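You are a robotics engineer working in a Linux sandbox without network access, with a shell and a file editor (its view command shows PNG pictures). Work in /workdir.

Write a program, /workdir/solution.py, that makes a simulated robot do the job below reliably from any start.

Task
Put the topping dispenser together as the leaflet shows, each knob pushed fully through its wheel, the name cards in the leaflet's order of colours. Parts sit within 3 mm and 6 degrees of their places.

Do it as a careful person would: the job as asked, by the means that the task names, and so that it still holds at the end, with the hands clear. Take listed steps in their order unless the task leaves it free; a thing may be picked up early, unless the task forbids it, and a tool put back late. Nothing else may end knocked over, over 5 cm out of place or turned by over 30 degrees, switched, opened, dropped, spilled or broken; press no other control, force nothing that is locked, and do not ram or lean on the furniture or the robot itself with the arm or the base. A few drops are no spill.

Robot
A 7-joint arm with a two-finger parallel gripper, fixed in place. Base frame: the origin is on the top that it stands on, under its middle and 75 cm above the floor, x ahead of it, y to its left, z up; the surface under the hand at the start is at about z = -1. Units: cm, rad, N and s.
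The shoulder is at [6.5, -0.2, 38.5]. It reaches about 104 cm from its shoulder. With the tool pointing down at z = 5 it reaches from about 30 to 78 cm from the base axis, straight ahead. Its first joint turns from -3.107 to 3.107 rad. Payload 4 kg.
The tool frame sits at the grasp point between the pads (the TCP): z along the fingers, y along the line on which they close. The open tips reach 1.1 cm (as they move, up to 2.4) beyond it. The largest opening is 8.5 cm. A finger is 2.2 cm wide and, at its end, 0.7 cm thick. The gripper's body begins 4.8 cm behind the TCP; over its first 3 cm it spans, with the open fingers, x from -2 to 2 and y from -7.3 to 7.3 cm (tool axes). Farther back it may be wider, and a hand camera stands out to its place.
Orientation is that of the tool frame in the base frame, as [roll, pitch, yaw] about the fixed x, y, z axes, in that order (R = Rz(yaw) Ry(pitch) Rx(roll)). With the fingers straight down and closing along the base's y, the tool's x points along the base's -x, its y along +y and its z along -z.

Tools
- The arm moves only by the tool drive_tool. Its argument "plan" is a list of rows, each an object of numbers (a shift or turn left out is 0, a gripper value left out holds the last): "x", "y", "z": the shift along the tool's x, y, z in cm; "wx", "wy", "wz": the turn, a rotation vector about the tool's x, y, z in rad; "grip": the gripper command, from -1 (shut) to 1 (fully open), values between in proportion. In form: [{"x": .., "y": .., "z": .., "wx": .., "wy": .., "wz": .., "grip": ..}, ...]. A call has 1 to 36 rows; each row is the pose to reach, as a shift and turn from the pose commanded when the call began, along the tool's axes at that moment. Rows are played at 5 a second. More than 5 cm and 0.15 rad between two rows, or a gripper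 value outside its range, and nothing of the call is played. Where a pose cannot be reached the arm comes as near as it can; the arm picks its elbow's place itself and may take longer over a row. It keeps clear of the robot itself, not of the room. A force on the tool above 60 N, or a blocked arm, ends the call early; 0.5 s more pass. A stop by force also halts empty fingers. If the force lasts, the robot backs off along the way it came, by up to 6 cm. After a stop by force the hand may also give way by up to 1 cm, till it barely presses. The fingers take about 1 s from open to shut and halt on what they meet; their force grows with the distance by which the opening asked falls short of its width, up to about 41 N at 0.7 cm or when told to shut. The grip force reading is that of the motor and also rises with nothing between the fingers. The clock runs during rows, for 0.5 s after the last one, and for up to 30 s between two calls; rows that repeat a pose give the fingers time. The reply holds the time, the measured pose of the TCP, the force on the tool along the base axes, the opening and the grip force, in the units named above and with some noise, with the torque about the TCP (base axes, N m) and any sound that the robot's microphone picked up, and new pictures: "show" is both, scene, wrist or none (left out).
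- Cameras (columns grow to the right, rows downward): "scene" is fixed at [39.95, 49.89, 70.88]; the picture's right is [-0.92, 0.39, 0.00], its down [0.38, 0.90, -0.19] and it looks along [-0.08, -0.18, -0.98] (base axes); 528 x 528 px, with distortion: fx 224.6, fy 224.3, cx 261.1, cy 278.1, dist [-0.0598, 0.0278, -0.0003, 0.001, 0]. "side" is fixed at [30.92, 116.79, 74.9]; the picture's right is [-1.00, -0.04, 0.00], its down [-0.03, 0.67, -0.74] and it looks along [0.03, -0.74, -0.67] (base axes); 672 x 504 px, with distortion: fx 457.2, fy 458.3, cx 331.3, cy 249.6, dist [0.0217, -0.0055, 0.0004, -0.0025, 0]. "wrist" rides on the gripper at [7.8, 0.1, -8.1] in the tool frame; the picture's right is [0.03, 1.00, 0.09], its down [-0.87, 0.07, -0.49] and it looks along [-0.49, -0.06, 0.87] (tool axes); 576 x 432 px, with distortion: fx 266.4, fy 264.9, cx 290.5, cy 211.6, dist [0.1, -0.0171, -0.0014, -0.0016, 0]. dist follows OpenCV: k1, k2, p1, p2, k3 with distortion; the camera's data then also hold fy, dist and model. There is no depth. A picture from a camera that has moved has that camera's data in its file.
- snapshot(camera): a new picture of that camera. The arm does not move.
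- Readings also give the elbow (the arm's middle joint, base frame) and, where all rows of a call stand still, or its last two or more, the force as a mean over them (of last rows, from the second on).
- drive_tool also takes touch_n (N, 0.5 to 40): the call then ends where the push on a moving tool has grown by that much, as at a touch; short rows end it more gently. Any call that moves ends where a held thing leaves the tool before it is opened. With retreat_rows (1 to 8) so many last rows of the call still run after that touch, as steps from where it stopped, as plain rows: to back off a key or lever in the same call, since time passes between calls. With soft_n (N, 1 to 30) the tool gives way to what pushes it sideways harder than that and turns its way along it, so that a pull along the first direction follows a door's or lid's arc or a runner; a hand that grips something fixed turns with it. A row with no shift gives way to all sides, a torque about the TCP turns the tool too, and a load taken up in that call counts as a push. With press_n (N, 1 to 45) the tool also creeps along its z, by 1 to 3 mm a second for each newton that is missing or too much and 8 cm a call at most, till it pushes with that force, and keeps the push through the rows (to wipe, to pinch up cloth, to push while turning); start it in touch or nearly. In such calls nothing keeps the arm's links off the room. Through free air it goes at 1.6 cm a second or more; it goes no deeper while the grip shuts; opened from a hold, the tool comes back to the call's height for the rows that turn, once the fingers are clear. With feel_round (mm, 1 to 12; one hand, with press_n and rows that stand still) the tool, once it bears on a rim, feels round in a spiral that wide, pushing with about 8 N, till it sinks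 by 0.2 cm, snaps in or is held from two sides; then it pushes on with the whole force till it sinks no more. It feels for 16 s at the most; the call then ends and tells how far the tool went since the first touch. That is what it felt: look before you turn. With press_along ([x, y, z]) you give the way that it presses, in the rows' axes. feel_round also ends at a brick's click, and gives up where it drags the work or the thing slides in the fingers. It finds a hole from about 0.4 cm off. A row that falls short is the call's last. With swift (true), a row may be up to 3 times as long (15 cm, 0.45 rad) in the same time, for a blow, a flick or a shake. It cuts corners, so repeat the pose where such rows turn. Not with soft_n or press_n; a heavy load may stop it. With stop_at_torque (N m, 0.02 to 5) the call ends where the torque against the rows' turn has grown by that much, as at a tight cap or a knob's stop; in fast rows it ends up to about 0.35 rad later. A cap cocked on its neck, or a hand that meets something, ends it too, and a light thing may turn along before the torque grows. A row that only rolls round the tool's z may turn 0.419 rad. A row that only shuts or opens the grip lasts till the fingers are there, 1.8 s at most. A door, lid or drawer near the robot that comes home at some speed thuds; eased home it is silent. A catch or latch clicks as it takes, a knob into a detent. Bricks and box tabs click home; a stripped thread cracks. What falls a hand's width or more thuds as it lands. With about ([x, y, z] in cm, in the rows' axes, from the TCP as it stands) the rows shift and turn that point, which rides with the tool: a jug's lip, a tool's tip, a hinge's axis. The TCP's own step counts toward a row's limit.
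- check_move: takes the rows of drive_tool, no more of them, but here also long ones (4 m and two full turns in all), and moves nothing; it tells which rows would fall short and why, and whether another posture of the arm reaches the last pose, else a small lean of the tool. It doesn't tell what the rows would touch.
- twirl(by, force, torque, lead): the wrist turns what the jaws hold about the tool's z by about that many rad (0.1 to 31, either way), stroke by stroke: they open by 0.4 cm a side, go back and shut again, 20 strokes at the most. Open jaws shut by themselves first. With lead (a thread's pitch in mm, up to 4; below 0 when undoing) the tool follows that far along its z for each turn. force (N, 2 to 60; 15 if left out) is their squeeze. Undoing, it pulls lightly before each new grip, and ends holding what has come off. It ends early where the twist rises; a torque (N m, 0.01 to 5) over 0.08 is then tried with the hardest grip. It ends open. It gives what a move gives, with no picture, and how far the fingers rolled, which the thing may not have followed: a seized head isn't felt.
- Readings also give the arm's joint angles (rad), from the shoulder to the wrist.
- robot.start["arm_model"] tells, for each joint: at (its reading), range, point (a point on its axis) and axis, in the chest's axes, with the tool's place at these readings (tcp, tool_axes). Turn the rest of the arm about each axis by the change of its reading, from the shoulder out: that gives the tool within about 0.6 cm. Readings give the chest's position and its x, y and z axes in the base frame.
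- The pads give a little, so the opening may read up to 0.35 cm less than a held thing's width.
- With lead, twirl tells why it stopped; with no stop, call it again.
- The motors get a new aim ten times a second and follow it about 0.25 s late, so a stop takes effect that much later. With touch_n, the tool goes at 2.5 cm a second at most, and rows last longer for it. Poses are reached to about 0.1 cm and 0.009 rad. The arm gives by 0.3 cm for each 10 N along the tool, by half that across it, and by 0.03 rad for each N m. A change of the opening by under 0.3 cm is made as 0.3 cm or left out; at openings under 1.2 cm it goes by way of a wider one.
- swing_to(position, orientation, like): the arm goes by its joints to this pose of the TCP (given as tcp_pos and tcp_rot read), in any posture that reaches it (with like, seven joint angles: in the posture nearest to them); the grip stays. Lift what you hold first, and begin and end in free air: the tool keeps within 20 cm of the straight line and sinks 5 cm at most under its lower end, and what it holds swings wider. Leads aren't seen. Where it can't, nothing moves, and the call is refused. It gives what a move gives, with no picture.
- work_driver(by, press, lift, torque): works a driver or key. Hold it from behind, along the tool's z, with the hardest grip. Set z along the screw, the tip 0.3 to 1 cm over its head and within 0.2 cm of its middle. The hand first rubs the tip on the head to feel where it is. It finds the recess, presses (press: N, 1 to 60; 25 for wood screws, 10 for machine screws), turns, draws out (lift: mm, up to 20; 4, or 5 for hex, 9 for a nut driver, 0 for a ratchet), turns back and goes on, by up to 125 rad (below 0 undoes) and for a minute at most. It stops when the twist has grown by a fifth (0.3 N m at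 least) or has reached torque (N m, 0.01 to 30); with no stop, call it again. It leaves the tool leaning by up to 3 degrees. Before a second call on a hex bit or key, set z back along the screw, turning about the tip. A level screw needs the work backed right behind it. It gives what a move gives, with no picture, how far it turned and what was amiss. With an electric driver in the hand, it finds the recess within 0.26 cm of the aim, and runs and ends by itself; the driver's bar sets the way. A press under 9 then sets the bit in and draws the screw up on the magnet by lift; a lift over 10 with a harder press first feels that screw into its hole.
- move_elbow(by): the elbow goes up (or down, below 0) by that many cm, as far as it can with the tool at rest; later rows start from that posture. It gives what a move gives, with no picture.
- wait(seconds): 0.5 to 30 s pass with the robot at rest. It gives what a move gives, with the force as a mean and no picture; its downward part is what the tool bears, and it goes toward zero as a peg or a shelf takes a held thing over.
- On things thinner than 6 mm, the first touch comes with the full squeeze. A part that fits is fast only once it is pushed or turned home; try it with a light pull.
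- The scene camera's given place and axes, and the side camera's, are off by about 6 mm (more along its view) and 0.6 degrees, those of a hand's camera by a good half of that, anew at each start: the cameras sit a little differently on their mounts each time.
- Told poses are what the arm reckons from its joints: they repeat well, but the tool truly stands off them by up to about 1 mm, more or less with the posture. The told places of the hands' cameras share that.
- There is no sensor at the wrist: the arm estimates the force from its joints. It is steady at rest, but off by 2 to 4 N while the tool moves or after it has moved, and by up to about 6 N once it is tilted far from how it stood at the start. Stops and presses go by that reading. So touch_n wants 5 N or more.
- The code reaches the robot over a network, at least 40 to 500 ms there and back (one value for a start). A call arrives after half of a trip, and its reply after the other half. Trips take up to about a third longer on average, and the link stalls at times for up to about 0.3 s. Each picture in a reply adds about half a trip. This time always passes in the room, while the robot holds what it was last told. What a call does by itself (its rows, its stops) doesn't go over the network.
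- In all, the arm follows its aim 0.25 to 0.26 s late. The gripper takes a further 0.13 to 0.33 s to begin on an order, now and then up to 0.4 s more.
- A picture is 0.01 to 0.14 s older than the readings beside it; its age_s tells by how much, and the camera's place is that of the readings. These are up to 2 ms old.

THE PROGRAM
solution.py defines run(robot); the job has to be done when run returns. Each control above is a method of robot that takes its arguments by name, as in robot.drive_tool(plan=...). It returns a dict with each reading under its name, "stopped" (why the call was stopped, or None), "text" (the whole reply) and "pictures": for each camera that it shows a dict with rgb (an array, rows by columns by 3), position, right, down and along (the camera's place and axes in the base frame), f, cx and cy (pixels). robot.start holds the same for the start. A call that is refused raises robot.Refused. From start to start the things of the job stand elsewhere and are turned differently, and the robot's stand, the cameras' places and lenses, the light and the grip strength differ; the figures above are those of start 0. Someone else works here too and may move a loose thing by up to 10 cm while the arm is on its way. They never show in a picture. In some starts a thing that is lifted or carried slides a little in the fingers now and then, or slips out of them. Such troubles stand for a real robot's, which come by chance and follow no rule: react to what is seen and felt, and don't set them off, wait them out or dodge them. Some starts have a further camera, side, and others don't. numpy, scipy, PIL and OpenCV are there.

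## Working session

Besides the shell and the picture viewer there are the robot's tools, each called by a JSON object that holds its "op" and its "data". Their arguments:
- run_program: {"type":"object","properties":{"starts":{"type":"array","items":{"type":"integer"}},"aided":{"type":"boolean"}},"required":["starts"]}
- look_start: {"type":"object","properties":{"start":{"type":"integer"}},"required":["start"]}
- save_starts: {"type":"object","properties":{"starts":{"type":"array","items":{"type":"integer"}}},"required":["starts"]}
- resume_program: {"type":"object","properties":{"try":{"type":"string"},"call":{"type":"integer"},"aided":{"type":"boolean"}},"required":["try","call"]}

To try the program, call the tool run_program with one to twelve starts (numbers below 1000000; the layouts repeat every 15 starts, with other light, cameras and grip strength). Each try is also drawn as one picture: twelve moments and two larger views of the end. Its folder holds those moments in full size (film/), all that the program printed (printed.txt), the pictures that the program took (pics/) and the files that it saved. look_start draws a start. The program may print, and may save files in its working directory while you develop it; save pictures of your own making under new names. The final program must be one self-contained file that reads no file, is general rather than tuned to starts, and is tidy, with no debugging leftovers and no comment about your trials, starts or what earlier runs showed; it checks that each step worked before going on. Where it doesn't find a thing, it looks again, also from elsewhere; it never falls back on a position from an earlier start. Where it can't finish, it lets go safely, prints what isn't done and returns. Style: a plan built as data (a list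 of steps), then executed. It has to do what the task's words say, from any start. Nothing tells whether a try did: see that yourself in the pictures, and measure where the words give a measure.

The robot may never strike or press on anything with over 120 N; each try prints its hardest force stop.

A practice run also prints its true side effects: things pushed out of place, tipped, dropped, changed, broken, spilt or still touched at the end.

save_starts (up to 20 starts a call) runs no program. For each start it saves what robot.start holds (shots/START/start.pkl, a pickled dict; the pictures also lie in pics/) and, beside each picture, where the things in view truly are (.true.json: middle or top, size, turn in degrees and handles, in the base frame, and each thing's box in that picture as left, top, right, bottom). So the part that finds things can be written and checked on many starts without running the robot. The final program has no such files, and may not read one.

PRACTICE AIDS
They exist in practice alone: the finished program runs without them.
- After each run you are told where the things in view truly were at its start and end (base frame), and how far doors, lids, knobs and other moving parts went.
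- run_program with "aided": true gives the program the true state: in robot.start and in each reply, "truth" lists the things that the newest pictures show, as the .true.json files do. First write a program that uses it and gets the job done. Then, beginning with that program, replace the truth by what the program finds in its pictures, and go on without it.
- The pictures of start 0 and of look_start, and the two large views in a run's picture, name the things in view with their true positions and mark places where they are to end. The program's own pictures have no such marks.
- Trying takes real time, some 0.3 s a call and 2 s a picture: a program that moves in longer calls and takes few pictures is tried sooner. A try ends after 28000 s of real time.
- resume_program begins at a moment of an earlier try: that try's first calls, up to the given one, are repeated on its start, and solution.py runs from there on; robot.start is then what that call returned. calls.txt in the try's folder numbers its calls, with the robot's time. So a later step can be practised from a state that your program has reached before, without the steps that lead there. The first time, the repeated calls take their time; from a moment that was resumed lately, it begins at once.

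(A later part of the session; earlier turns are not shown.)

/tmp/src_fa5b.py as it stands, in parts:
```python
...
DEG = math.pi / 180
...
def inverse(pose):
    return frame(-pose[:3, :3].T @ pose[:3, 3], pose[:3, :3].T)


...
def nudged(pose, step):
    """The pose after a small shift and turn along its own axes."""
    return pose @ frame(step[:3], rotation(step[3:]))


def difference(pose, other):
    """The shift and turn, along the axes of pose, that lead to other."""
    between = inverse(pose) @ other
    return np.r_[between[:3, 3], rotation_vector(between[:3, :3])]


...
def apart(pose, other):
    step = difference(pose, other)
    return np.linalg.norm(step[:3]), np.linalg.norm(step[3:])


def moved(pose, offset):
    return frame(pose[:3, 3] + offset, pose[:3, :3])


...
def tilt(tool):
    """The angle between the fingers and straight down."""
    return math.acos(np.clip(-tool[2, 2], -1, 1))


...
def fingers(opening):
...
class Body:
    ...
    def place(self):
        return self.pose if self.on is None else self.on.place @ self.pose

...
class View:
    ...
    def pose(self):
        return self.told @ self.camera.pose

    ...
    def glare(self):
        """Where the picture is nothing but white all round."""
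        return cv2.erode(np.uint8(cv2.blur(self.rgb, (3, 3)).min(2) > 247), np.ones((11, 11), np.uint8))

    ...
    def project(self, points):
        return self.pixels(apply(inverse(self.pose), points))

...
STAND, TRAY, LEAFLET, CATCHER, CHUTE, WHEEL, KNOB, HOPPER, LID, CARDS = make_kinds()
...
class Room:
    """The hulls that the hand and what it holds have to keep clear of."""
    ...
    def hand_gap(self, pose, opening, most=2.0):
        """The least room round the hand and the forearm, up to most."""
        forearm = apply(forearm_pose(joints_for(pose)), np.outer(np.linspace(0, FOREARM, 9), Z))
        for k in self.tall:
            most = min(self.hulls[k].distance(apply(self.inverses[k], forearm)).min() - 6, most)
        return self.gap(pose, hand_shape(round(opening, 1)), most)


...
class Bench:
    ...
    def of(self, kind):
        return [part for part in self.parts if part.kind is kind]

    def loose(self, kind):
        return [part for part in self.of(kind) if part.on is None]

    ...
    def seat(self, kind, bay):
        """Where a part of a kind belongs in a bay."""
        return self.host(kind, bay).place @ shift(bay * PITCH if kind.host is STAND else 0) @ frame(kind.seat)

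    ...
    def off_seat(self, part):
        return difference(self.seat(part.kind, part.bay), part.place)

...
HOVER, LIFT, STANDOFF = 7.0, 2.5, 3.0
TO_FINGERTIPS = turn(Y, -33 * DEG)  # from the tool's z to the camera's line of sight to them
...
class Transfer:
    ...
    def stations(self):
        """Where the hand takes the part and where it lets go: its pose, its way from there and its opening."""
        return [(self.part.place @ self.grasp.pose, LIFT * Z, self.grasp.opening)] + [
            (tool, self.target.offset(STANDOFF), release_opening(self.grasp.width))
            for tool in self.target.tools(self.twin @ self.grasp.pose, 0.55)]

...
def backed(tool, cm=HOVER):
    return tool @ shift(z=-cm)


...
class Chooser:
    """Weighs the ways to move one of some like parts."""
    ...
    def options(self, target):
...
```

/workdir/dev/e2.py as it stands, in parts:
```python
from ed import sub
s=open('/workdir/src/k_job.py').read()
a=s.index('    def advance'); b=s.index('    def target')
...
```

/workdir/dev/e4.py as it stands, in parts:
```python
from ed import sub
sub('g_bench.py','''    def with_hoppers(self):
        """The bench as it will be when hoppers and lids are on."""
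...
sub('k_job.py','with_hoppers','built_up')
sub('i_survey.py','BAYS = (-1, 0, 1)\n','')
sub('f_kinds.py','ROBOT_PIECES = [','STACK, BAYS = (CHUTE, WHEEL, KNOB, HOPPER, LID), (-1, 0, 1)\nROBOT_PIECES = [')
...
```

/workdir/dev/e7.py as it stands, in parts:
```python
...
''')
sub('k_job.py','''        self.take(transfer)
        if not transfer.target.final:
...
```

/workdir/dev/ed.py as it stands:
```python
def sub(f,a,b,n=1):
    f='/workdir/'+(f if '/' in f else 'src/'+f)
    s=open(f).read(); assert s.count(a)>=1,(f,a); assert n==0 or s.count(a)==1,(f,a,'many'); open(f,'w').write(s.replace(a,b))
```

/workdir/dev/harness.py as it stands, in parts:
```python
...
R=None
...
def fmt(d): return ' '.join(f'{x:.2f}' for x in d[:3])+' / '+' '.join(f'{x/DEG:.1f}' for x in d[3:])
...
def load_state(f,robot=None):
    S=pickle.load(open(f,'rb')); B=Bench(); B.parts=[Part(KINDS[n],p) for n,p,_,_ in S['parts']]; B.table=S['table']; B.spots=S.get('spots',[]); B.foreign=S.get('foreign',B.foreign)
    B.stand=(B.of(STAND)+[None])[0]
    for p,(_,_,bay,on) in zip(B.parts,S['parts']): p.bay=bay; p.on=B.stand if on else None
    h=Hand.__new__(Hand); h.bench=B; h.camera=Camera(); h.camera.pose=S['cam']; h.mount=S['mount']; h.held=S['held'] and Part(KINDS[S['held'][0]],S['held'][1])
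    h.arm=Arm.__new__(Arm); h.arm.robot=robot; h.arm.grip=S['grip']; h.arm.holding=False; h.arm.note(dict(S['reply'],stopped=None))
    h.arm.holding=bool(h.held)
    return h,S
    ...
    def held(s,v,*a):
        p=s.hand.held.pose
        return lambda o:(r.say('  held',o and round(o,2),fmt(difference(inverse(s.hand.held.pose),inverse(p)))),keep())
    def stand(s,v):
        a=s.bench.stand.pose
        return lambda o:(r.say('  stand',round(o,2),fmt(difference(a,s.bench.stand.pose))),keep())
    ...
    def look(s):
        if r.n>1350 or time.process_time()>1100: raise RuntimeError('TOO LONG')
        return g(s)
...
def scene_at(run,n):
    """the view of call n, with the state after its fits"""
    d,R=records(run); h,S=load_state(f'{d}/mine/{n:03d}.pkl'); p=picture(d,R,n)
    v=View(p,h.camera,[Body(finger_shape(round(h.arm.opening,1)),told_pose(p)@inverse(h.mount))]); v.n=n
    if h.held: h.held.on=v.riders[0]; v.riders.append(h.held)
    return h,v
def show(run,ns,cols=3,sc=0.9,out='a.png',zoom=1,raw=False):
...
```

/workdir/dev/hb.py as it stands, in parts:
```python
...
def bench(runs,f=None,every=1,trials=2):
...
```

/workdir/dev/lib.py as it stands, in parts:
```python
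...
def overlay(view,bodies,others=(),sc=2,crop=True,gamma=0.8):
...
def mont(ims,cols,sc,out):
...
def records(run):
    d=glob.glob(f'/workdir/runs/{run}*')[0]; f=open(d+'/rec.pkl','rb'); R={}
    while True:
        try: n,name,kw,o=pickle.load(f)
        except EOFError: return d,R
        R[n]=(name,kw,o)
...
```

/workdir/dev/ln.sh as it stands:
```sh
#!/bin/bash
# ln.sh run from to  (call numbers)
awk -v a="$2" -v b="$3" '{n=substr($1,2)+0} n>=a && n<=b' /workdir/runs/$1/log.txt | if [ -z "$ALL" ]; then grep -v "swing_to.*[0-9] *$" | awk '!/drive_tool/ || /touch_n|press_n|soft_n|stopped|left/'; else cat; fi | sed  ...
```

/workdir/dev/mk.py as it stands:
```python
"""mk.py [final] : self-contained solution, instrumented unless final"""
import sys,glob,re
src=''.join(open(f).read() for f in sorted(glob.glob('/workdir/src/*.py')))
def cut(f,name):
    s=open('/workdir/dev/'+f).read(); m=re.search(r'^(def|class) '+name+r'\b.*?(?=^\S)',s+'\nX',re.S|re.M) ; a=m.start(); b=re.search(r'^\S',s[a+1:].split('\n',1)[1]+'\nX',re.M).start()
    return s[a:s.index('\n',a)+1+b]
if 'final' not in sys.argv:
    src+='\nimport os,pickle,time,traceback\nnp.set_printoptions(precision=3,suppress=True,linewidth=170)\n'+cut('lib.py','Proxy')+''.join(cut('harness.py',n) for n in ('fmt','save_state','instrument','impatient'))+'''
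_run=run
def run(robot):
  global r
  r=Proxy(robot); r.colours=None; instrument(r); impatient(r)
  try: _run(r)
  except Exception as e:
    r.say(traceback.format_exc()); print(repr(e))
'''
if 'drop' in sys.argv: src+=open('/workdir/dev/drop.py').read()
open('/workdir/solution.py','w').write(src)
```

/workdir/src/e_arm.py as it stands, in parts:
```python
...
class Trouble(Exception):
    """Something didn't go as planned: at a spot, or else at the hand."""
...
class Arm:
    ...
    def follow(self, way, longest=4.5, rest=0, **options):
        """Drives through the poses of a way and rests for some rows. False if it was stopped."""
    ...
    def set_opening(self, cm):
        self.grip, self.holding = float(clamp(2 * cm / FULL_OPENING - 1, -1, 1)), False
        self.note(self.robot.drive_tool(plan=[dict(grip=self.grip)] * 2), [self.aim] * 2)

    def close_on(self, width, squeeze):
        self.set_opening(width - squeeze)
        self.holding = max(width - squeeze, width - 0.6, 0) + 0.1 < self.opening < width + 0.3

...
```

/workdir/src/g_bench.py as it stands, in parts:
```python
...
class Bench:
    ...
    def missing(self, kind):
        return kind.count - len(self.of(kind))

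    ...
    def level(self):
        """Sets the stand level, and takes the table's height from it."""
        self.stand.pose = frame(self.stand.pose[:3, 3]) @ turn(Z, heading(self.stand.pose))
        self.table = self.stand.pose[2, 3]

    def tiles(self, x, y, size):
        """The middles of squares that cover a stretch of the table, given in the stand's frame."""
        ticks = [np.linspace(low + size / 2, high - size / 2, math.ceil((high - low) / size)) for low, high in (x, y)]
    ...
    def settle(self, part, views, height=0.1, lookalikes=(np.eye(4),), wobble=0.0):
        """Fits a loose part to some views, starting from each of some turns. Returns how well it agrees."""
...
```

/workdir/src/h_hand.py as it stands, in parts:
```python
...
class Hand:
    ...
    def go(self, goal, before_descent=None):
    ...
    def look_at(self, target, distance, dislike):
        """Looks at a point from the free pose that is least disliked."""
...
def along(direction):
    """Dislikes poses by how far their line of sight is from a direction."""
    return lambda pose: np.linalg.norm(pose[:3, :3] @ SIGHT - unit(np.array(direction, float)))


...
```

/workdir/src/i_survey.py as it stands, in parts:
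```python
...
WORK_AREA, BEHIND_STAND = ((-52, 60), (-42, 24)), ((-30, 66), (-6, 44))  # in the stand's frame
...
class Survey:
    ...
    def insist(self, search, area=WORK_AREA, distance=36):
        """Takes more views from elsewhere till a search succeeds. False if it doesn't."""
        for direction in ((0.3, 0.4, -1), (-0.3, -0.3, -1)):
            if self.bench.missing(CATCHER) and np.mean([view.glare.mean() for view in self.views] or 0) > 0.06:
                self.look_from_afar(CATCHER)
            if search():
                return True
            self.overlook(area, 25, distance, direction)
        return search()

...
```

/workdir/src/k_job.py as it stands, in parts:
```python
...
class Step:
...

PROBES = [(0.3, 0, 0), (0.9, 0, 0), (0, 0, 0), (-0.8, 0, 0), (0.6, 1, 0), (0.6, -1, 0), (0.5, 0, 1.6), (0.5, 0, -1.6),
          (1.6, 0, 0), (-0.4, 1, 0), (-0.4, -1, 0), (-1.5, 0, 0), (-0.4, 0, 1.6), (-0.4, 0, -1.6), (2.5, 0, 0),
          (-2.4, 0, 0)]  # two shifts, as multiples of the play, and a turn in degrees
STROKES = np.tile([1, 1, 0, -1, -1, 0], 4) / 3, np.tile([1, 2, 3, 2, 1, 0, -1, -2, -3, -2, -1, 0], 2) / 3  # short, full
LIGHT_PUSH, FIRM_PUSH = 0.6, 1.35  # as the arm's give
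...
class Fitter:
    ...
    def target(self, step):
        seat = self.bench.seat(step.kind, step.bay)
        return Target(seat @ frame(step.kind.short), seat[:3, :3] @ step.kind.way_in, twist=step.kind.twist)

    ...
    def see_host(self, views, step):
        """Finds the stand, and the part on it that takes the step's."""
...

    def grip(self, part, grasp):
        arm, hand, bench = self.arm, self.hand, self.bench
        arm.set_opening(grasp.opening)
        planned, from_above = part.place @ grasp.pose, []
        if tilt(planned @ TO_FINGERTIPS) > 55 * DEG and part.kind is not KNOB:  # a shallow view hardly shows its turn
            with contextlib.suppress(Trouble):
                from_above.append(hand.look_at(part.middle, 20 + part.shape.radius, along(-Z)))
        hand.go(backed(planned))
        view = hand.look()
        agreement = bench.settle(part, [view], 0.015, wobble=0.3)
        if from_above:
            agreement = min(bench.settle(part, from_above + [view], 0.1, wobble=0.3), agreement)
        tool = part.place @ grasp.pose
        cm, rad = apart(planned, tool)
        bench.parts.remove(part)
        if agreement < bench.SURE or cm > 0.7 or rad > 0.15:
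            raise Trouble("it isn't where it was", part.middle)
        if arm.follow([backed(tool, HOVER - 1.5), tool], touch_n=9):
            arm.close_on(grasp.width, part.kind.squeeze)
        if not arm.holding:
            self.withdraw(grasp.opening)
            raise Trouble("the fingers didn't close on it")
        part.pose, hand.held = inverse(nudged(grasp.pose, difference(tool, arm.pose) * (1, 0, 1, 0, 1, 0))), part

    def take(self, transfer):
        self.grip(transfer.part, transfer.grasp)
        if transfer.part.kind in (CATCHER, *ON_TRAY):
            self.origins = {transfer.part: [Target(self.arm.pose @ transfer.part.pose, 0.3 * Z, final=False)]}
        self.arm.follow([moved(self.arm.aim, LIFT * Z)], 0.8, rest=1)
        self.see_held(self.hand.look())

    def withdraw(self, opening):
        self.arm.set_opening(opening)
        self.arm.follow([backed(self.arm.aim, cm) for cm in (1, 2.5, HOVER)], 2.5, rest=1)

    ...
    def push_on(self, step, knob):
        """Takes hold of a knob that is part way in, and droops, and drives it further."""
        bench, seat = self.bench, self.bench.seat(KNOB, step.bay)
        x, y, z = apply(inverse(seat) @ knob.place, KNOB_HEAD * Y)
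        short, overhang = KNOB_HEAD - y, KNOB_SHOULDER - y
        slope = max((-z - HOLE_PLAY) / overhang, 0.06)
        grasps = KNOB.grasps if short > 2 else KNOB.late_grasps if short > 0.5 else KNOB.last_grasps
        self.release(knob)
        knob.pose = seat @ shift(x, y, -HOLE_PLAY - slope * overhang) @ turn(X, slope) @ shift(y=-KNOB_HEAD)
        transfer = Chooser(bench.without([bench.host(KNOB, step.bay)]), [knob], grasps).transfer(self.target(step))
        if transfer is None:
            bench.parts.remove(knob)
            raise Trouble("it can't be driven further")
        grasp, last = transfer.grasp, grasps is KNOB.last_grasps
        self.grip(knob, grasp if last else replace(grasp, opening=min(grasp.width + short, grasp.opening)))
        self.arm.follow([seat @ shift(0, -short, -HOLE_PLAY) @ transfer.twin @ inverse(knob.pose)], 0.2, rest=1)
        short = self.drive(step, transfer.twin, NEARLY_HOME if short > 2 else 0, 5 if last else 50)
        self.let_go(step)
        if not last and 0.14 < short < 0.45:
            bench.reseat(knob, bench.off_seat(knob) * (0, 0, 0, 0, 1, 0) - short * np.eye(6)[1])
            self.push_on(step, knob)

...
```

```bash
cd /workdir; grep -v -E "swing_to|drive_tool" runs/053_start51/log.txt | cut -c1-170 | head -48
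```

```text
[2 4s]  search stand [] cpu 3
[4 9s]  search stand [] cpu 6
[7 18s]  search stand [([38.0, 6.0, 3.0], 0.9)] cpu 8
[9 23s]   settle stand 0.64 -0.10 0.08 -0.05 / -0.0 0.0 -0.1
[25 51s]   settle stand 0.7 -0.00 0.07 -0.05 / -0.1 -0.2 0.1
[26 51s]  search crumb catcher [([51.0, -8.0, 0.0], 0.72)] cpu 17
[26 51s]  search leaflet [([37.0, 42.0, 12.0], 0.51)] cpu 29
[47 116s]  search tray [([64.0, 27.0, 0.0], 0.86)] cpu 39
[47 116s]  search lid [([42.0, -29.0, 1.0], 0.93), ([28.0, -23.0, 1.0], 0.9), ([16.0, -8.0, 1.0], 0.91)] cpu 48
[47 116s]  search chute [([59.0, 44.0, 3.0], 0.79), ([53.0, 36.0, 3.0], 0.81), ([50.0, 28.0, 3.0], 0.77)] cpu 63
[47 116s]  search wheel [([72.0, 12.0, 2.0], 0.86), ([78.0, 17.0, 2.0], 0.85), ([79.0, 40.0, 2.0], 0.84)] cpu 73
[47 116s]  search hopper [([11.0, -28.0, 6.0], 0.76)] cpu 86
[77 193s]  search hopper [([36.0, -42.0, 6.0], 0.59)] cpu 103
[115 281s]  search hopper [] cpu 118
[123 312s]  search orange card [([62.0, 36.0, 2.0], 0.89)] cpu 118
[123 312s]  search purple card [] cpu 119
[123 312s]  search teal card [([59.0, 29.0, 2.0], 0.89)] cpu 119
[123 312s]  search knob [([67.0, 33.0, 2.0], 0.77), ([63.0, 21.0, 2.0], 0.73), ([66.0, 26.0, 2.0], 0.7)] cpu 125
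[123 312s]  leads hopper 50 [(0.46, [24.8, -42.3, 5.2]), (0.3, [25.0, -40.6, 4.3]), (0.29, [24.8, -41.1, 4.2])] cpu 230
[130 362s]  leads hopper 5 [(0.64, [21.6, -36.4, 5.6]), (0.62, [21.6, -36.5, 5.6]), (0.56, [21.6, -36.5, 5.6])] cpu 252
[130 362s]  accept hopper [ 21.6 -36.4   5.6] up [0. 0. 1.]
[130 362s]  leads purple card 53 [(0.81, [55.9, 22.5, 2.0]), (0.81, [55.9, 22.5, 2.0]), (0.75, [55.9, 22.5, 2.0])] cpu 298
[138 410s]  leads purple card 5 [(0.84, [55.9, 22.5, 1.9]), (0.84, [55.9, 22.5, 1.9]), (0.78, [56.0, 22.5, 2.0])] cpu 300
[138 410s]  accept purple card [55.9 22.5  1.9] up [0.01 0.01 1.  ]
[140 416s]   settle leaflet 0.0 0.00 0.00 0.00 / 0.0 0.0 0.0
[142 421s]   settle leaflet 0.42 0.34 0.36 0.12 / 0.7 -0.0 0.1
[142 421s] ('orange', 'purple', 'teal')
[142 421s] STEP 0 crumb catcher (middle) 10:08:31
[145 427s]   stand 0.94 -0.00 0.01 -0.00 / -0.0 -0.0 0.0
[145 427s] TROUBLE in advance no grasp brings it there
[145 427s]  look_again [50.7 -8.3  0. ]
[154 445s]   settle stand 0.91 0.01 -0.10 -0.00 / -0.3 -0.1 -0.2
[156 450s]   stand 0.93 -0.02 0.07 0.00 / 0.3 0.1 0.2
[156 450s] TROUBLE in advance no grasp brings it there
[156 450s]  look_again [50.7 -8.3  0. ]
[165 469s]   settle stand 0.92 -0.02 -0.09 -0.00 / -0.4 -0.1 -0.1
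[167 473s]   stand 0.94 0.01 0.12 0.00 / 0.4 0.1 0.1
[167 473s] TROUBLE in advance no grasp brings it there
[167 473s]  look_again [50.7 -8.3  0. ]
[176 492s]   settle stand 0.92 0.03 -0.14 0.00 / -0.3 -0.1 -0.2
[178 497s]   stand 0.93 -0.01 0.10 -0.00 / 0.3 0.1 0.2
[178 497s] TROUBLE in advance no grasp brings it there
[178 497s]  look_again [50.7 -8.3  0. ]
[187 516s]   settle stand 0.92 -0.00 -0.06 -0.01 / -0.3 -0.1 -0.2
[187 516s] FINISH
[188 518s] Traceback (most recent call last):
  File "solution.py", line 2676, in run
    try: _run(r)
```

```bash
cd /workdir/dev; python - <<'E'
from harness import *
run='053_start81'; ims=[]
for n in (673,689,696,698,762,798):
    h,v=scene_at(run,n); P=h.bench.parts+[h.held]
    im=overlay(v,[h.held,h.bench.stand],P,sc=4,crop=False,gamma=0.6)
    c=np.int32(v.project(h.held.middle)*4); x,y=c-(290,230); im=np.ascontiguousarray(im[y:y+420,x:x+580]); cv2.putText(im,str(n),(5,20),0,0.6,(255,0,255),2); ims.append(im)
    print(n,fmt(difference(np.eye(4),inverse(h.held.pose))), h.held.pose[:3,3].round(2))
mont(ims,3,0.9,'a.png')
E
```

```text
673 0.06 0.73 3.80 / 109.4 109.2 -30.4 [ 1.36 -0.09  3.62]
689 -0.03 -0.77 3.86 / -109.4 109.5 31.2 [ 1.37 -0.04  3.69]
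696 -0.04 -0.80 3.85 / -109.3 109.3 31.4 [ 1.36 -0.06  3.69]
698 -0.05 -0.79 3.85 / -109.2 109.2 31.7 [ 1.38 -0.07  3.68]
762 -0.07 -0.75 3.82 / -109.5 109.3 31.5 [ 1.38 -0.09  3.64]
798 -0.05 -0.70 3.82 / -109.6 109.9 31.3 [ 1.39 -0.08  3.63]
```

View /workdir/v/a.png

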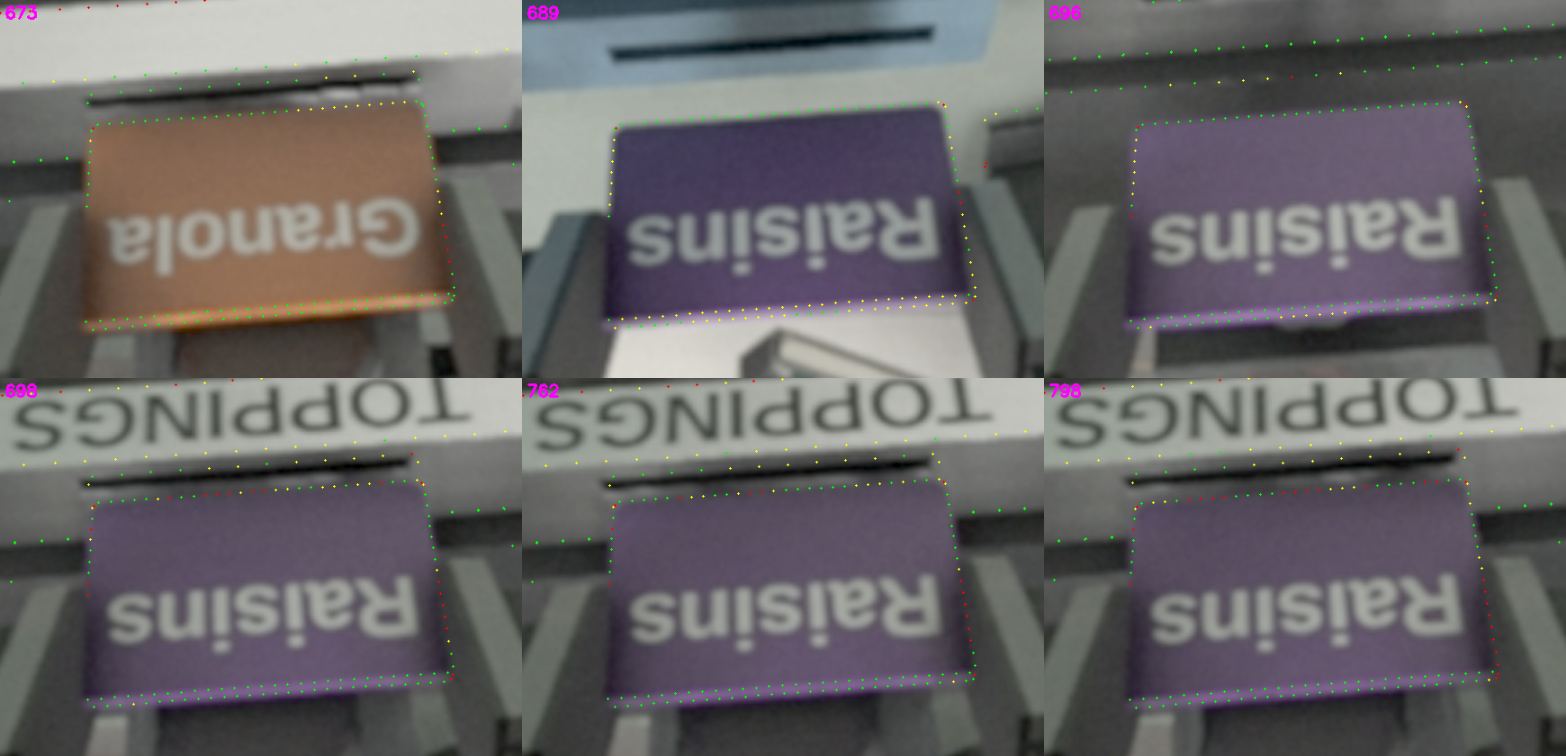

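```bash
cd /workdir/dev; cat > cardp.py <<'E'
from harness import *
import glob,re,sys
for d in sorted(sum([glob.glob(f'/workdir/runs/{a}*') for a in sys.argv[1:]],[])):
    run=d.split('/')[-1]; L=open(d+'/log.txt').read().split('\n'); _,R=records(run)
    S=[(int(l.split()[0][1:]),l) for l in L if 'STEP' in l]
    for (a,l),(b,_) in zip(S,S[1:]):
        if 'card' not in l: continue
        ns=[n for n in range(a,b) if R[n][1].get('touch_n')==8 and R[n][2]['tcp_pos'][2]>8]
        if len(ns)<2: continue
        h,v=scene_at(run,b); seat=h.bench.stand.pose; ok=np.array(R[ns[-1]][2]['tcp_pos'])
        print(run,l.split()[4:7],' '.join('(%.2f %.2f)'%tuple(((R[n][2]['tcp_pos']-ok)@seat[:3,:3])[:2]) for n in ns[:-1]))
        print('   stand',' '.join('(%.2f %.2f %.1f)'%tuple(difference(seat,load_state(f'{d}/mine/{n-2:03d}.pkl')[0].bench.stand.pose)[[0,1,5]]*(1,1,57)) for n in ns[::3]+ns[-1:]))
E
python cardp.py 049 050 052 053
```

```text
049_start46 ['purple', 'card', '(middle)'] (-0.00 0.04)
   stand (0.04 -0.02 0.0) (0.01 -0.01 0.0)
049_start61 ['purple', 'card', '(middle)'] (0.12 -0.16) (0.15 -0.06) (0.09 -0.15) (0.15 -0.31)
   stand (0.02 0.06 -0.1) (0.02 0.03 -0.0) (0.01 0.05 -0.0)
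050_start50 ['orange', 'card', '(left)'] (-0.05 -0.12)
   stand (0.00 0.01 -0.1) (0.02 0.05 -0.1)
050_start50 ['teal', 'card', '(right)'] (0.01 -0.14)Traceback (most recent call last):
  File "/workdir/dev/cardp.py", line 12, in <module>
    print('   stand',' '.join('(%.2f %.2f %.1f)'%tuple(difference(seat,load_state(f'{d}/mine/{n-2:03d}.pkl')[0].bench.stand.pose)[[0,1,5]]*(1,1,57)) for n in ns[::3]+ns[-1:]))
                     ~~~~~~~~^^^^^^^^^^^^^^^^^^^^^^^^^^^^^^^^^^^^^^^^^^^^^^^^^^^^^^^^^^^^^^^^^^^^^^^^^^^^^^^^^^^^^^^^^^^^^^^^^^^^^^^^^^^^^^^^^^^^^^^^^^^^^^^^^^^^^^^^^^^^^^^^^
  File "/workdir/dev/cardp.py", line 12, in <genexpr>
    print('   stand',' '.join('(%.2f %.2f %.1f)'%tuple(difference(seat,load_state(f'{d}/mine/{n-2:03d}.pkl')[0].bench.stand.pose)[[0,1,5]]*(1,1,57)) for n in ns[::3]+ns[-1:]))
                                                                       ~~~~~~~~~~^^^^^^^^^^^^^^^^^^^^^^^^^^^
  File "/workdir/dev/harness.py", line 12, in load_state
    S=pickle.load(open(f,'rb')); B=Bench(); B.parts=[Part(KINDS[n],p) for n,p,_,_ in S['parts']]; B.table=S['table']; B.spots=S.get('spots',[]); B.foreign=S.get('foreign',B.foreign)
                  ~~~~^^^^^^^^
FileNotFoundError: [Errno 2] No such file or directory: '/workdir/runs/050_start50/mine/735.pkl'
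```

```bash
cd /workdir/dev; sed -i "s/R\[n\]\[2\]\['tcp_pos'\]\[2\]>8\]/R[n][2]['tcp_pos'][2]>8]; prev=lambda n:max(k for k in range(a,n) if R[k][0]=='snapshot')/; s/{n-2:03d}/{prev(n):03d}/" cardp.py; python cardp.py 050 052 053
```

```text
050_start50 ['orange', 'card', '(left)'] (-0.05 -0.12)
   stand (0.00 0.01 -0.1) (0.02 0.05 -0.1)
050_start50 ['teal', 'card', '(right)'] (0.01 -0.14)
   stand (0.02 0.07 -0.1) (0.02 0.06 -0.1)
050_start70 ['orange', 'card', '(left)'] (0.02 -0.16)
   stand (0.02 -0.02 -0.1) (-0.00 -0.00 -0.1)
050_start70 ['purple', 'card', '(middle)'] (-0.05 -0.12)
   stand (-0.02 -0.01 -0.0) (-0.01 -0.01 0.0)
052_start71 ['purple', 'card', '(middle)'] (0.00 -0.15)
   stand (-0.00 0.01 0.0) (-0.02 0.02 0.0)
052_start76 ['teal', 'card', '(right)'] (0.12 -0.21) (0.08 -0.16) (0.06 -0.25) (0.08 -0.19)
   stand (-0.01 -0.01 0.0) (-0.02 0.01 0.0) (-0.03 -0.04 0.1)
052_start77 ['purple', 'card', '(middle)'] (0.00 -0.15)
   stand (0.04 0.01 -0.1) (0.07 0.03 -0.1)
053_start69 ['purple', 'card', '(middle)'] (0.14 0.04) (0.03 0.05) (0.01 0.10) (0.02 0.04)
   stand (0.02 -0.06 0.6) (-0.07 0.07 0.9) (-0.01 0.03 0.9)
053_start81 ['purple', 'card', '(middle)'] (-0.17 -0.20) (-0.18 -0.16) (-0.14 -0.25) (-0.17 -0.29) (-0.24 -0.20) (-0.12 -0.21) (-0.14 -0.19) (-0.19 -0.19) (-0.19 -0.03) (-0.32 -0.22) (-0.08 -0.25) (-0.15 -0.30) (-0.20 -0.23) (-0.23 -0.21) (-0.16 0.06) (-0.21 -0.42) (-0.19 -0.05) (-0.11 0.03) (-0.15 -0.10) (-0.08 -0.20) (-0.31 -0.09) (-0.15 -0.11) (-0.06 -0.04) (-0.19 -0.11)
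   stand (-0.02 -0.02 -0.1) (-0.04 -0.00 -0.1) (-0.03 -0.03 -0.1) (-0.05 -0.05 -0.0) (-0.03 -0.02 -0.0) (-0.03 -0.05 -0.0) (0.00 0.00 -0.1) (-0.03 0.01 -0.0) (-0.02 -0.04 -0.1) (-0.02 -0.04 -0.1)
```

```bash
cd /workdir; W=120 ALL=1 dev/ln.sh 053_start69 147 175 | grep -v swing; W=120 dev/ln.sh 053_start69 398 437 | grep -v -E "settle (lid|wheel|hopper|chute)"; W=120 dev/ln.sh 053_start69 822 890 | grep -E "settle|TROU|leads|accept|take|STEP"; W=120 dev/ln.sh 053_start80 285 305
```

```text
[147 2 [46.12 43.57 4.68] F [2.6, 1.9, 0.0] w 5.6 26.2 
[148 5 [46.1 43.61 7.19] F [2.2, 0.4, -0.9] w 5.6 26.1 
[149 held 0.47 0 -0.01 -0.02 / -0.3 0 0.1
[150 4 [37.45 42.04 17.99] F [1.5, 1.0, -0.4] w 5.6 26.7 
[151 22 [23.71 18.88 16.3 ] F [2.6, 0.8, -0.7] w 5.6 26.6 
[153 TROUBLE in see_held it can't be made out between the fingers
[153 lay_down [47.2 19.3 -0.6]
[154 1 [23.76 18.89 18.04] F [2.6, 0.2, -0.2] w 5.6 26.6 
[155 20 [47.24 19.47 12.96] F [1.1, 0.0, -0.2] w 5.6 26.6 
[157 3 t15 [47.28 19.49 7.8 ] F [2.2, 0.7, 3.2] w 5.6 26.9 
[158 TROUBLE in see_held it can't be made out between the fingers
[159 11 t8 [47.31 19.5 7.79] F [1.9, 0.9, 0.0] w 5.6 26.5 stopped in row 3: TOUCH
[160 2 [47.19 19.47 7.8 ] F [2.0, 0.7, -1.0] w 6.37 0 
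[161 5 [47.65 21.27 14.61] F [1.2, 0.3, 0.8] w 6.37 0 
[161 look_again [23.7 18.9 16.3]
[162 1 [47.64 21.31 18.2 ] F [1.9, 0.1, 0.8] w 6.37 0.1 
[170 settle stand 0.85 0 -0.03 0 / -0.2 0 -0.1
[170 take chute [47.3 19.3 2.6] tilt 15 w 5.6
[171 2 [18. 23.75 22.85] F [2.0, 0.8, -0.5] w 7.24 0.1 
[173 settle chute 0 0 0 0 / 0 0.0 0.0
[173 TROUBLE in grip it isn't where it was
[173 look_again [47.3 19.3 5.9]
[174 1 [47.74 21.25 18.03] F [1.4, 0.3, -0.9] w 7.24 0.1 
[398 stand 0.83 0.07 -0.06 0 / 0 0 -0.2
[398 push arm 0.19 short 0.23 lean 3.8 kink 3.7 dip -1.2 F 14 give 0.53 Fz 2 w 1.92 head [-0.17 2.99]
[400 stand 0.8 0 0 0 / 0 0 -0.0
[400 host 0.19 0.11 0.01 -0.18 / 3.5 0 -0.0
[400 wheel 0.28 4
[401 driven 0.9/1/-2 0.7/1/-1 0.41/0/-1 0.29/1/-0 0.26/1/1 0.22/2/1 0.26/2/2 0.23/4/4
[403 take knob [23.1 8. 11.5] tilt 27 w 3.25
[406 settle knob 0 0 0 0 / 0 0.0 0.0
[406 TROUBLE in grip it isn't where it was
[409 stand 0.87 0.04 0 0 / 0 0 0.2
[409 host 0.88 0.06 -0.08 0 / 0.1 0 0.9
[409 measure knob (left) 0.51 0.07 -0.29 -0.06 / 3.9 0.7 0.9
[412 stand 0.89 0 0 0 / 0 0 -0.0
[412 host 0.89 -0.01 0 0 / 0 0.0 0.2
[412 measure knob (left) 0.62 0.07 -0.29 -0.06 / 2.5 1.0 -0.2
[414 stand 0.89 -0.01 0 0 / 0 0.0 0.0
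[414 host 0.9 0 0 0 / 0 0.0 0.0
[414 measure knob (left) 0.63 0.07 -0.31 -0.05 / 1.8 0.4 -0.8
[414 look_again [23.1 8. 11.5]
[427 stand 0.7 0.01 0.01 0 / 0 0 0.0
[427 host 0.85 0.01 -0.02 -0.01 / 0 0 -0.1
[427 measure knob (left) 0.61 0.04 -0.25 -0.08 / 4.7 0 0.7
[430 stand 0.76 0 0.01 0 / 0 0.0 -0.0
[430 host 0.87 -0.01 0 0 / 0 0 0.1
[430 measure knob (left) 0.64 0.06 -0.29 -0.06 / 3.7 0 0.1
[432 stand 0.77 -0.01 0 0 / 0 0 0.0
[432 host 0.86 0.02 0 0 / 0 0 -0.0
[432 measure knob (left) 0.58 0.02 -0.29 -0.09 / 3.2 0.4 0.6
[432 take knob [23.3 8.1 11.5] tilt 27 w 3.25
[435 settle knob 0 0 0 0 / 0 0.0 0.0
[435 TROUBLE in grip it isn't where it was
[822 STEP 18 orange card (left) 10:45:21
[822 take orange card [22.4 61.6 -0.1] tilt 33 w 5.6
[828 settle orange card 0.61 -0.24 1.01 0 / -0.5 0.5 0.3
[828 settle orange card 0.74 0 -0.03 -0.02 / -0.1 0 0.9
[828 TROUBLE in grip it isn't where it was
[837 settle purple card 0.91 -0.19 0.48 -0.03 / 0.1 0.2 0.5
[837 settle teal card 0.92 -0.19 0.40 -0.01 / -0.1 0.2 0.7
[837 leads orange card 4 [(0.93, [21.7, 61.1, 1.5]), (0.92, [21.9, 61.2, 1.5]), (0.92, [21.9, 61.2, 1.5])] cpu 273
[837 accept orange card [21.7 61.1 1.5] up [-0. -0.11 0.99]
[837 take orange card [21.9 61.2 -0.2] tilt 39 w 5.6
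[843 settle orange card 0.87 0 -0.08 -0.01 / 0.1 -0.1 0.0
[843 settle orange card 0.91 0 0.06 0.04 / 0 -0.1 -0.1
[864 STEP 19 purple card (middle) 10:46:54
[864 take purple card [25.1 54.3 -0.1] tilt 5 w 5.6
[868 settle purple card 0.88 -0.03 0.07 0.01 / 0.1 0.2 0.3
[880 take purple card [14.4 50.1 -0.5] tilt 33 w 5.6
[885 settle purple card 0 0 0 0 / 0 0.0 0.0
[885 settle purple card 0 0 0 0 / 0 0.0 0.0
[885 TROUBLE in grip it isn't where it was
[285 stand 0.82 0.05 0 0 / 0 0 -0.1
[285 host 0.66 -0.02 -0.04 0 / 0 -0.1 -0.0
[285 wheel 0.66 0
[286 driven 1.0/1/-1 0.8/0/-0 0.55/0/0 0.30/0/0 0.24/1/1 0.20/1/3 0.15/2/4 0.16/2/4
[288 take knob [23.8 -9. 11.3] tilt 18 w 3.25
[291 settle knob 0.44 0.14 0.06 0 / 0.1 -0.1 1.4
[291 TROUBLE in grip it isn't where it was
[294 stand 0.86 -0.04 -0.01 -0.01 / 0 0.0 -0.2
[294 host 0.88 0.19 -0.18 -0.02 / 0.1 0 0.9
[294 measure knob (left) 0.63 -0.02 -0.05 -0.01 / 3.1 0.3 0.1
[294 look_again [23.8 -8.8 11.4]
[304 settle lid 0.88 -0.02 0.01 0.01 / -0.2 0.1 -0.1
[304 settle stand 0.88 -0.02 0 0 / 0.1 0 0.0
```

```bash
cd /workdir; W=120 dev/ln.sh 053_start69 436 470 | grep -v -E "settle (lid|wheel|hopper|chute)|stand|host"; W=120 dev/ln.sh 053_start69 140 147; W=120 dev/ln.sh 053_start69 174 190 | grep -E "leads|accept"; W=120 dev/ln.sh 053_start69 868 900 | grep -v stand; cd dev; python - <<'E'
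from harness import *
show('053_start69',[149,153,158,406,435,885],sc=0.85,zoom=2)
E
```

```text
[438 measure knob (left) 0.56 0.10 -0.29 -0.04 / 4.5 -0.5 1.2
[441 measure knob (left) 0.62 0.06 -0.30 -0.04 / 2.1 1.2 -0.5
[443 measure knob (left) 0.59 0.09 -0.32 -0.03 / 1.9 0.5 -0.9
[443 look_again [23.3 8.1 11.5]
[456 measure knob (left) 0.65 0.03 -0.25 -0.07 / 4.2 0.5 0.7
[459 measure knob (left) 0.64 0.05 -0.27 -0.08 / 3.6 0.2 0.5
[461 measure knob (left) 0.61 0.05 -0.29 -0.12 / 2.9 0.4 0.2
[461 take knob [23.3 8.1 11.5] tilt 28 w 3.25
[464 settle knob 0.46 -0.39 0.36 -0.03 / 0.1 0.4 6.4
[465 3 t9 [26.99 7.92 12.33] F [2.1, 0.0, -0.8] w 4.6 0 
[467 drive tilt 25
[469 push arm 0.14 short -0.12 lean 0 kink 2.2 dip -2.0 F 3 give 0.08 Fz -1 w 3.40 head [-0.32 1.39]
[142 stand 0.85 -0.01 0.03 0 / 0 0 0.1
[142 measure chute (left) 0.85 0.02 -0.02 0 / 0 0.0 0.1
[142 STEP 3 chute (middle) 10:06:14
[142 take chute [46.1 43.5 -0.6] tilt 15 w 5.6
[145 settle chute 0.71 -0.08 -0.05 0.01 / -0.2 0.2 0.0
[146 3 t9 [46.11 43.56 4.65] F [2.6, 1.9, 0.0] w 7.2 0.1 
[182 leads chute 4 [(0.79, [47.1, 19.0, 2.8]), (0.73, [47.1, 19.0, 2.8]), (0.41, [48.0, 18.4, 2.7])] cpu 139
[188 leads chute 5 [(0.79, [47.1, 19.0, 2.8]), (0.73, [47.1, 19.0, 2.8]), (0.73, [47.1, 19.0, 2.8])] cpu 146
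[188 accept chute [47.1 19. 2.8] up [-0. -0. 1.]
[868 settle purple card 0.88 -0.03 0.07 0.01 / 0.1 0.2 0.3
[869 3 t9 [25.07 54.31 3.89] F [1.4, 1.1, 0.9] w 6.33 0.1 
[872 held 0.66 0.01 0 0 / 0.1 -1.6 0.0
[872 lay_down [14.4 50. -0.6]
[876 4 t15 [14.43 50.04 6.41] F [0.2, 2.5, 0.7] w 5.6 18.3 
[877 held 0.84 0 -0.01 0 / 0 0 0.0
[878 11 t8 [14.48 50.06 3.53] F [-0.3, 1.1, 2.3] w 5.6 17.7 
[880 take purple card [14.4 50.1 -0.5] tilt 33 w 5.6
[885 settle purple card 0 0 0 0 / 0 0.0 0.0
[885 settle purple card 0 0 0 0 / 0 0.0 0.0
[885 TROUBLE in grip it isn't where it was
[885 look_again [14.4 50.1 1.2]
[894 settle teal card 0.92 0.06 0.01 0 / 0 -0.1 0.0
[894 leads purple card 4 [(1.09, [16.2, 49.8, -0.4]), (1.03, [16.2, 49.8, -0.4]), (1.03, [16.2, 49.8, -0.4])] cpu 283
[894 accept purple card [16.2 49.8 -0.4] up [-0.01 1. -0. ]
[894 take purple card [14.6 50.1 -0.4] tilt 35 w 5.6
[897 settle purple card 0.84 -0.12 0 -0.04 / -0.1 0.1 -0.1
[898 3 t9 [17.74 49.38 1.67] F [1.4, -0.8, 3.2] w 6.33 0.9 
```

View /workdir/v/a.png

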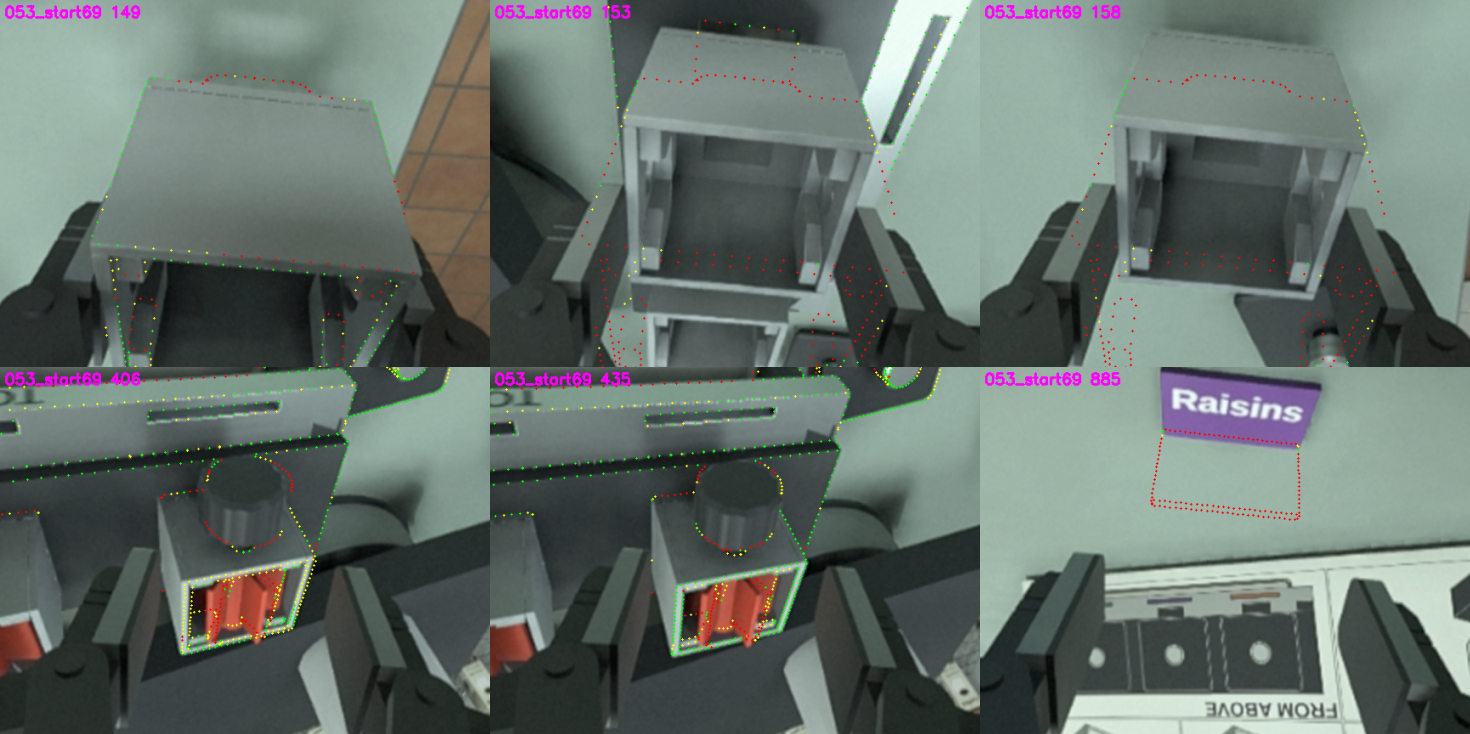

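```bash
cd /workdir/dev; python - <<'E'
from harness import *
h,S=load_state('/workdir/runs/053_start69/mine/step19.pkl'); B=h.bench; F=Fitter(h); st=Step(CARDS['purple'],0); p,=B.loose(st.kind); C=Chooser(B,[p]); T=F.target(st)
for o in sorted(C.options(T),key=lambda o:o.cost)[:8]:
    out=[]
    for tool,off,op in o.stations():
        out.append([(q.kind.name,q.bay,round(float(g),2)) for q in B.parts if q is not p for g in [min(Room([q],-99).hand_gap(x,op,0.8) for x in (tool,backed(tool,1),backed(tool,2.5),backed(tool),moved(tool,off/2),moved(tool,off)))] if g<0.3])
    print(round(o.cost,1),round(tilt(p.place@o.grasp.pose)/DEG),out)
print([(q.kind.name,q.bay,fmt(B.off_seat(q))) for q in B.of(KNOB)+B.of(CHUTE)])
E
```

```text
[('knob', -1, '-0.11 0.13 -0.06 / 1.4 -0.8 2.8'), ('knob', 0, '-0.02 -0.05 -0.03 / 1.4 -17.5 -0.3'), ('knob', 1, '0.05 -0.09 -0.08 / 0.6 0.4 -0.5'), ('chute', -1, '0.02 0.04 0.03 / -0.2 0.1 -0.5'), ('chute', 0, '-0.11 0.04 0.03 / -0.2 0.1 -0.2'), ('chute', 1, '-0.08 0.04 0.03 / -0.2 0.2 -0.1')]
```

```bash
cd /workdir/dev; python - <<'E'
from ed import sub
import re
s=open('/workdir/src/k_job.py').read()
a=s.index('PROBES = ['); b=s.index('STROKES =')
s=s[:a]+'''PROBES = [(0.4, 0, 0), (1.2, 0, 0), (-0.6, 0, 0), (1, 1, 0), (1, -1, 0), (-0.2, 1, 0), (-0.2, -1, 0), (2.2, 0, 0),
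          (0.7, 0, 1.6), (0.7, 0, -1.6), (2, 1.2, 0), (2, -1.2, 0), (-1.6, 0, 0), (1, 2, 0), (1, -2, 0), (-1.3, 1.2, 0),
          (-1.3, -1.2, 0), (3.2, 0, 0)]  # two shifts, as multiples of the play, and a turn in degrees
'''+s[b:]
a=s.index('    def grip(self, part, grasp):'); b=s.index('    def take(self, transfer):')
s=s[:a]+'''    def hover(self, part, grasp):
        self.arm.set_opening(grasp.opening)
        self.hand.go(backed(part.place @ grasp.pose))

    def seize(self, part, grasp):
        """Goes down on a part from just before it, and closes the fingers."""
        arm, tool = self.arm, part.place @ grasp.pose
        self.bench.parts.remove(part)
        if arm.follow([backed(tool, HOVER - 1.5), tool], touch_n=9):
            arm.close_on(grasp.width, part.kind.squeeze)
        if not arm.holding:
            self.withdraw(grasp.opening)
            raise Trouble("the fingers didn't close on it")
        part.pose, self.hand.held = inverse(nudged(grasp.pose, difference(tool, arm.pose) * (1, 0, 1, 0, 1, 0))), part

    def grip(self, part, grasp):
        """Takes hold of a part after a last look at it."""
        hand, bench, planned, from_above = self.hand, self.bench, part.place @ grasp.pose, []
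        if tilt(planned @ TO_FINGERTIPS) > 55 * DEG and part.kind is not KNOB:  # a shallow view hardly shows its turn
            with contextlib.suppress(Trouble):
                from_above.append(hand.look_at(part.middle, 20 + part.shape.radius, along(-Z)))
        self.hover(part, grasp)
        view = hand.look()
        agreement = bench.settle(part, [view], 0.015, wobble=0.3)
        if from_above:
            agreement = min(bench.settle(part, from_above + [view], 0.1, wobble=0.3), agreement)
        cm, rad = apart(planned, part.place @ grasp.pose)
        if agreement < bench.SURE or cm > 0.7 or rad > 0.15:
            bench.parts.remove(part)
            raise Trouble("it isn't where it was", part.middle)
        self.seize(part, grasp)

'''+s[b:]
open('/workdir/src/k_job.py','w').write(s)
sub('k_job.py','''        self.grip(knob, grasp if last else replace(grasp, opening=min(grasp.width + short, grasp.opening)))
''','''        if last:  # it hardly shows against its chute, which tells where it is
            self.hover(knob, grasp)
            self.seize(knob, grasp)
        else:
            self.grip(knob, replace(grasp, opening=min(grasp.width + short, grasp.opening)))
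''')
sub('k_job.py','''        if not last and 0.14 < short < 0.45:
''','''        if not last and 0.14 < short < 0.45:
            self.see_host([self.hand.look()], step)
''')
sub('i_survey.py','''            if self.bench.missing(CATCHER) and np.mean([view.glare.mean() for view in self.views] or 0) > 0.06:
''','''            dazzled = np.mean([view.glare.mean() for view in self.views] or 0) > 0.06
            if dazzled and area is WORK_AREA and self.bench.missing(CATCHER):
''')
sub('g_bench.py','''        self.table = self.stand.pose[2, 3]
''','''        self.table = self.stand.pose[2, 3]
        for leaflet in self.of(LEAFLET):
            leaflet.pose = moved(leaflet.pose, (self.table - leaflet.pose[2, 3]) * Z)
''')
E
python - <<'E'
from harness import *
for n in (25,45,47,142):
    try:
        h,v=scene_at('053_start51',n); print(n,h.bench.table,[(p.kind.name,p.pose[:3,3].round(2)) for p in h.bench.of(CATCHER)+h.bench.of(LEAFLET)],fmt(difference(np.eye(4),h.camera.pose)))
    except Exception as e: print(n)
show('053_start51',[9,140,142,145,148,150],sc=0.8)
E
cd ..; python dev/mk.py;  W=120 dev/ln.sh 053_start69 467 480
```

```text
25 -0.971578442248379 [] 0.00 0.00 0.00 / 0.0 0.0 0.0
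45 -0.8645561295003146 [('crumb catcher', array([50.76, -8.28, -0.76])), ('leaflet', array([44.96, 36.56, -0.69]))] 0.01 -0.26 -0.18 / -0.3 0.1 -0.4
47 -0.8645561295003146 [('crumb catcher', array([50.76, -8.28, -0.76])), ('leaflet', array([44.96, 36.56, -0.69]))] 0.01 -0.26 -0.18 / -0.3 0.1 -0.4
142 -0.15597961584816183 [('crumb catcher', array([50.76, -8.28, -0.76])), ('leaflet', array([44.85, 37.05, -0.57]))] 0.06 -0.12 -0.88 / -0.3 0.0 -0.4
[467 drive tilt 25
[469 stand 0.78 -0.01 0.04 0 / 0 0 0.1
[469 push arm 0.14 short -0.12 lean 0 kink 2.2 dip -2.0 F 3 give 0.08 Fz -1 w 3.40 head [-0.32 1.39]
[471 stand 0.79 0.01 0 0 / 0 0 0.0
[471 push arm 0.33 short -0.15 lean 1.5 kink 3.4 dip -2.0 F 8 give 0.24 Fz 4 w 3.40 head [-0.32 1.39]
[473 stand 0.81 -0.02 0 0 / 0 0.0 0.0
[473 push arm 0.48 short -0.30 lean 1.4 kink 3.2 dip -2.0 F 12 give 0.44 Fz 5 w 3.40 head [-0.32 1.39]
[475 stand 0.78 0 0.01 0 / 0 0 0.0
[475 host 0.53 0.01 0.14 -0.05 / 1.1 0 0.0
[475 wheel 0.37 1
[476 driven -0.12/0/2 -0.15/2/3 -0.30/1/3
```

```bash
cd /workdir; python dev/mk.py; awk 'length>120' src/*.py; grep -c "def seize" solution.py; cp -r src /tmp/src_bak17
```

```text
1
```

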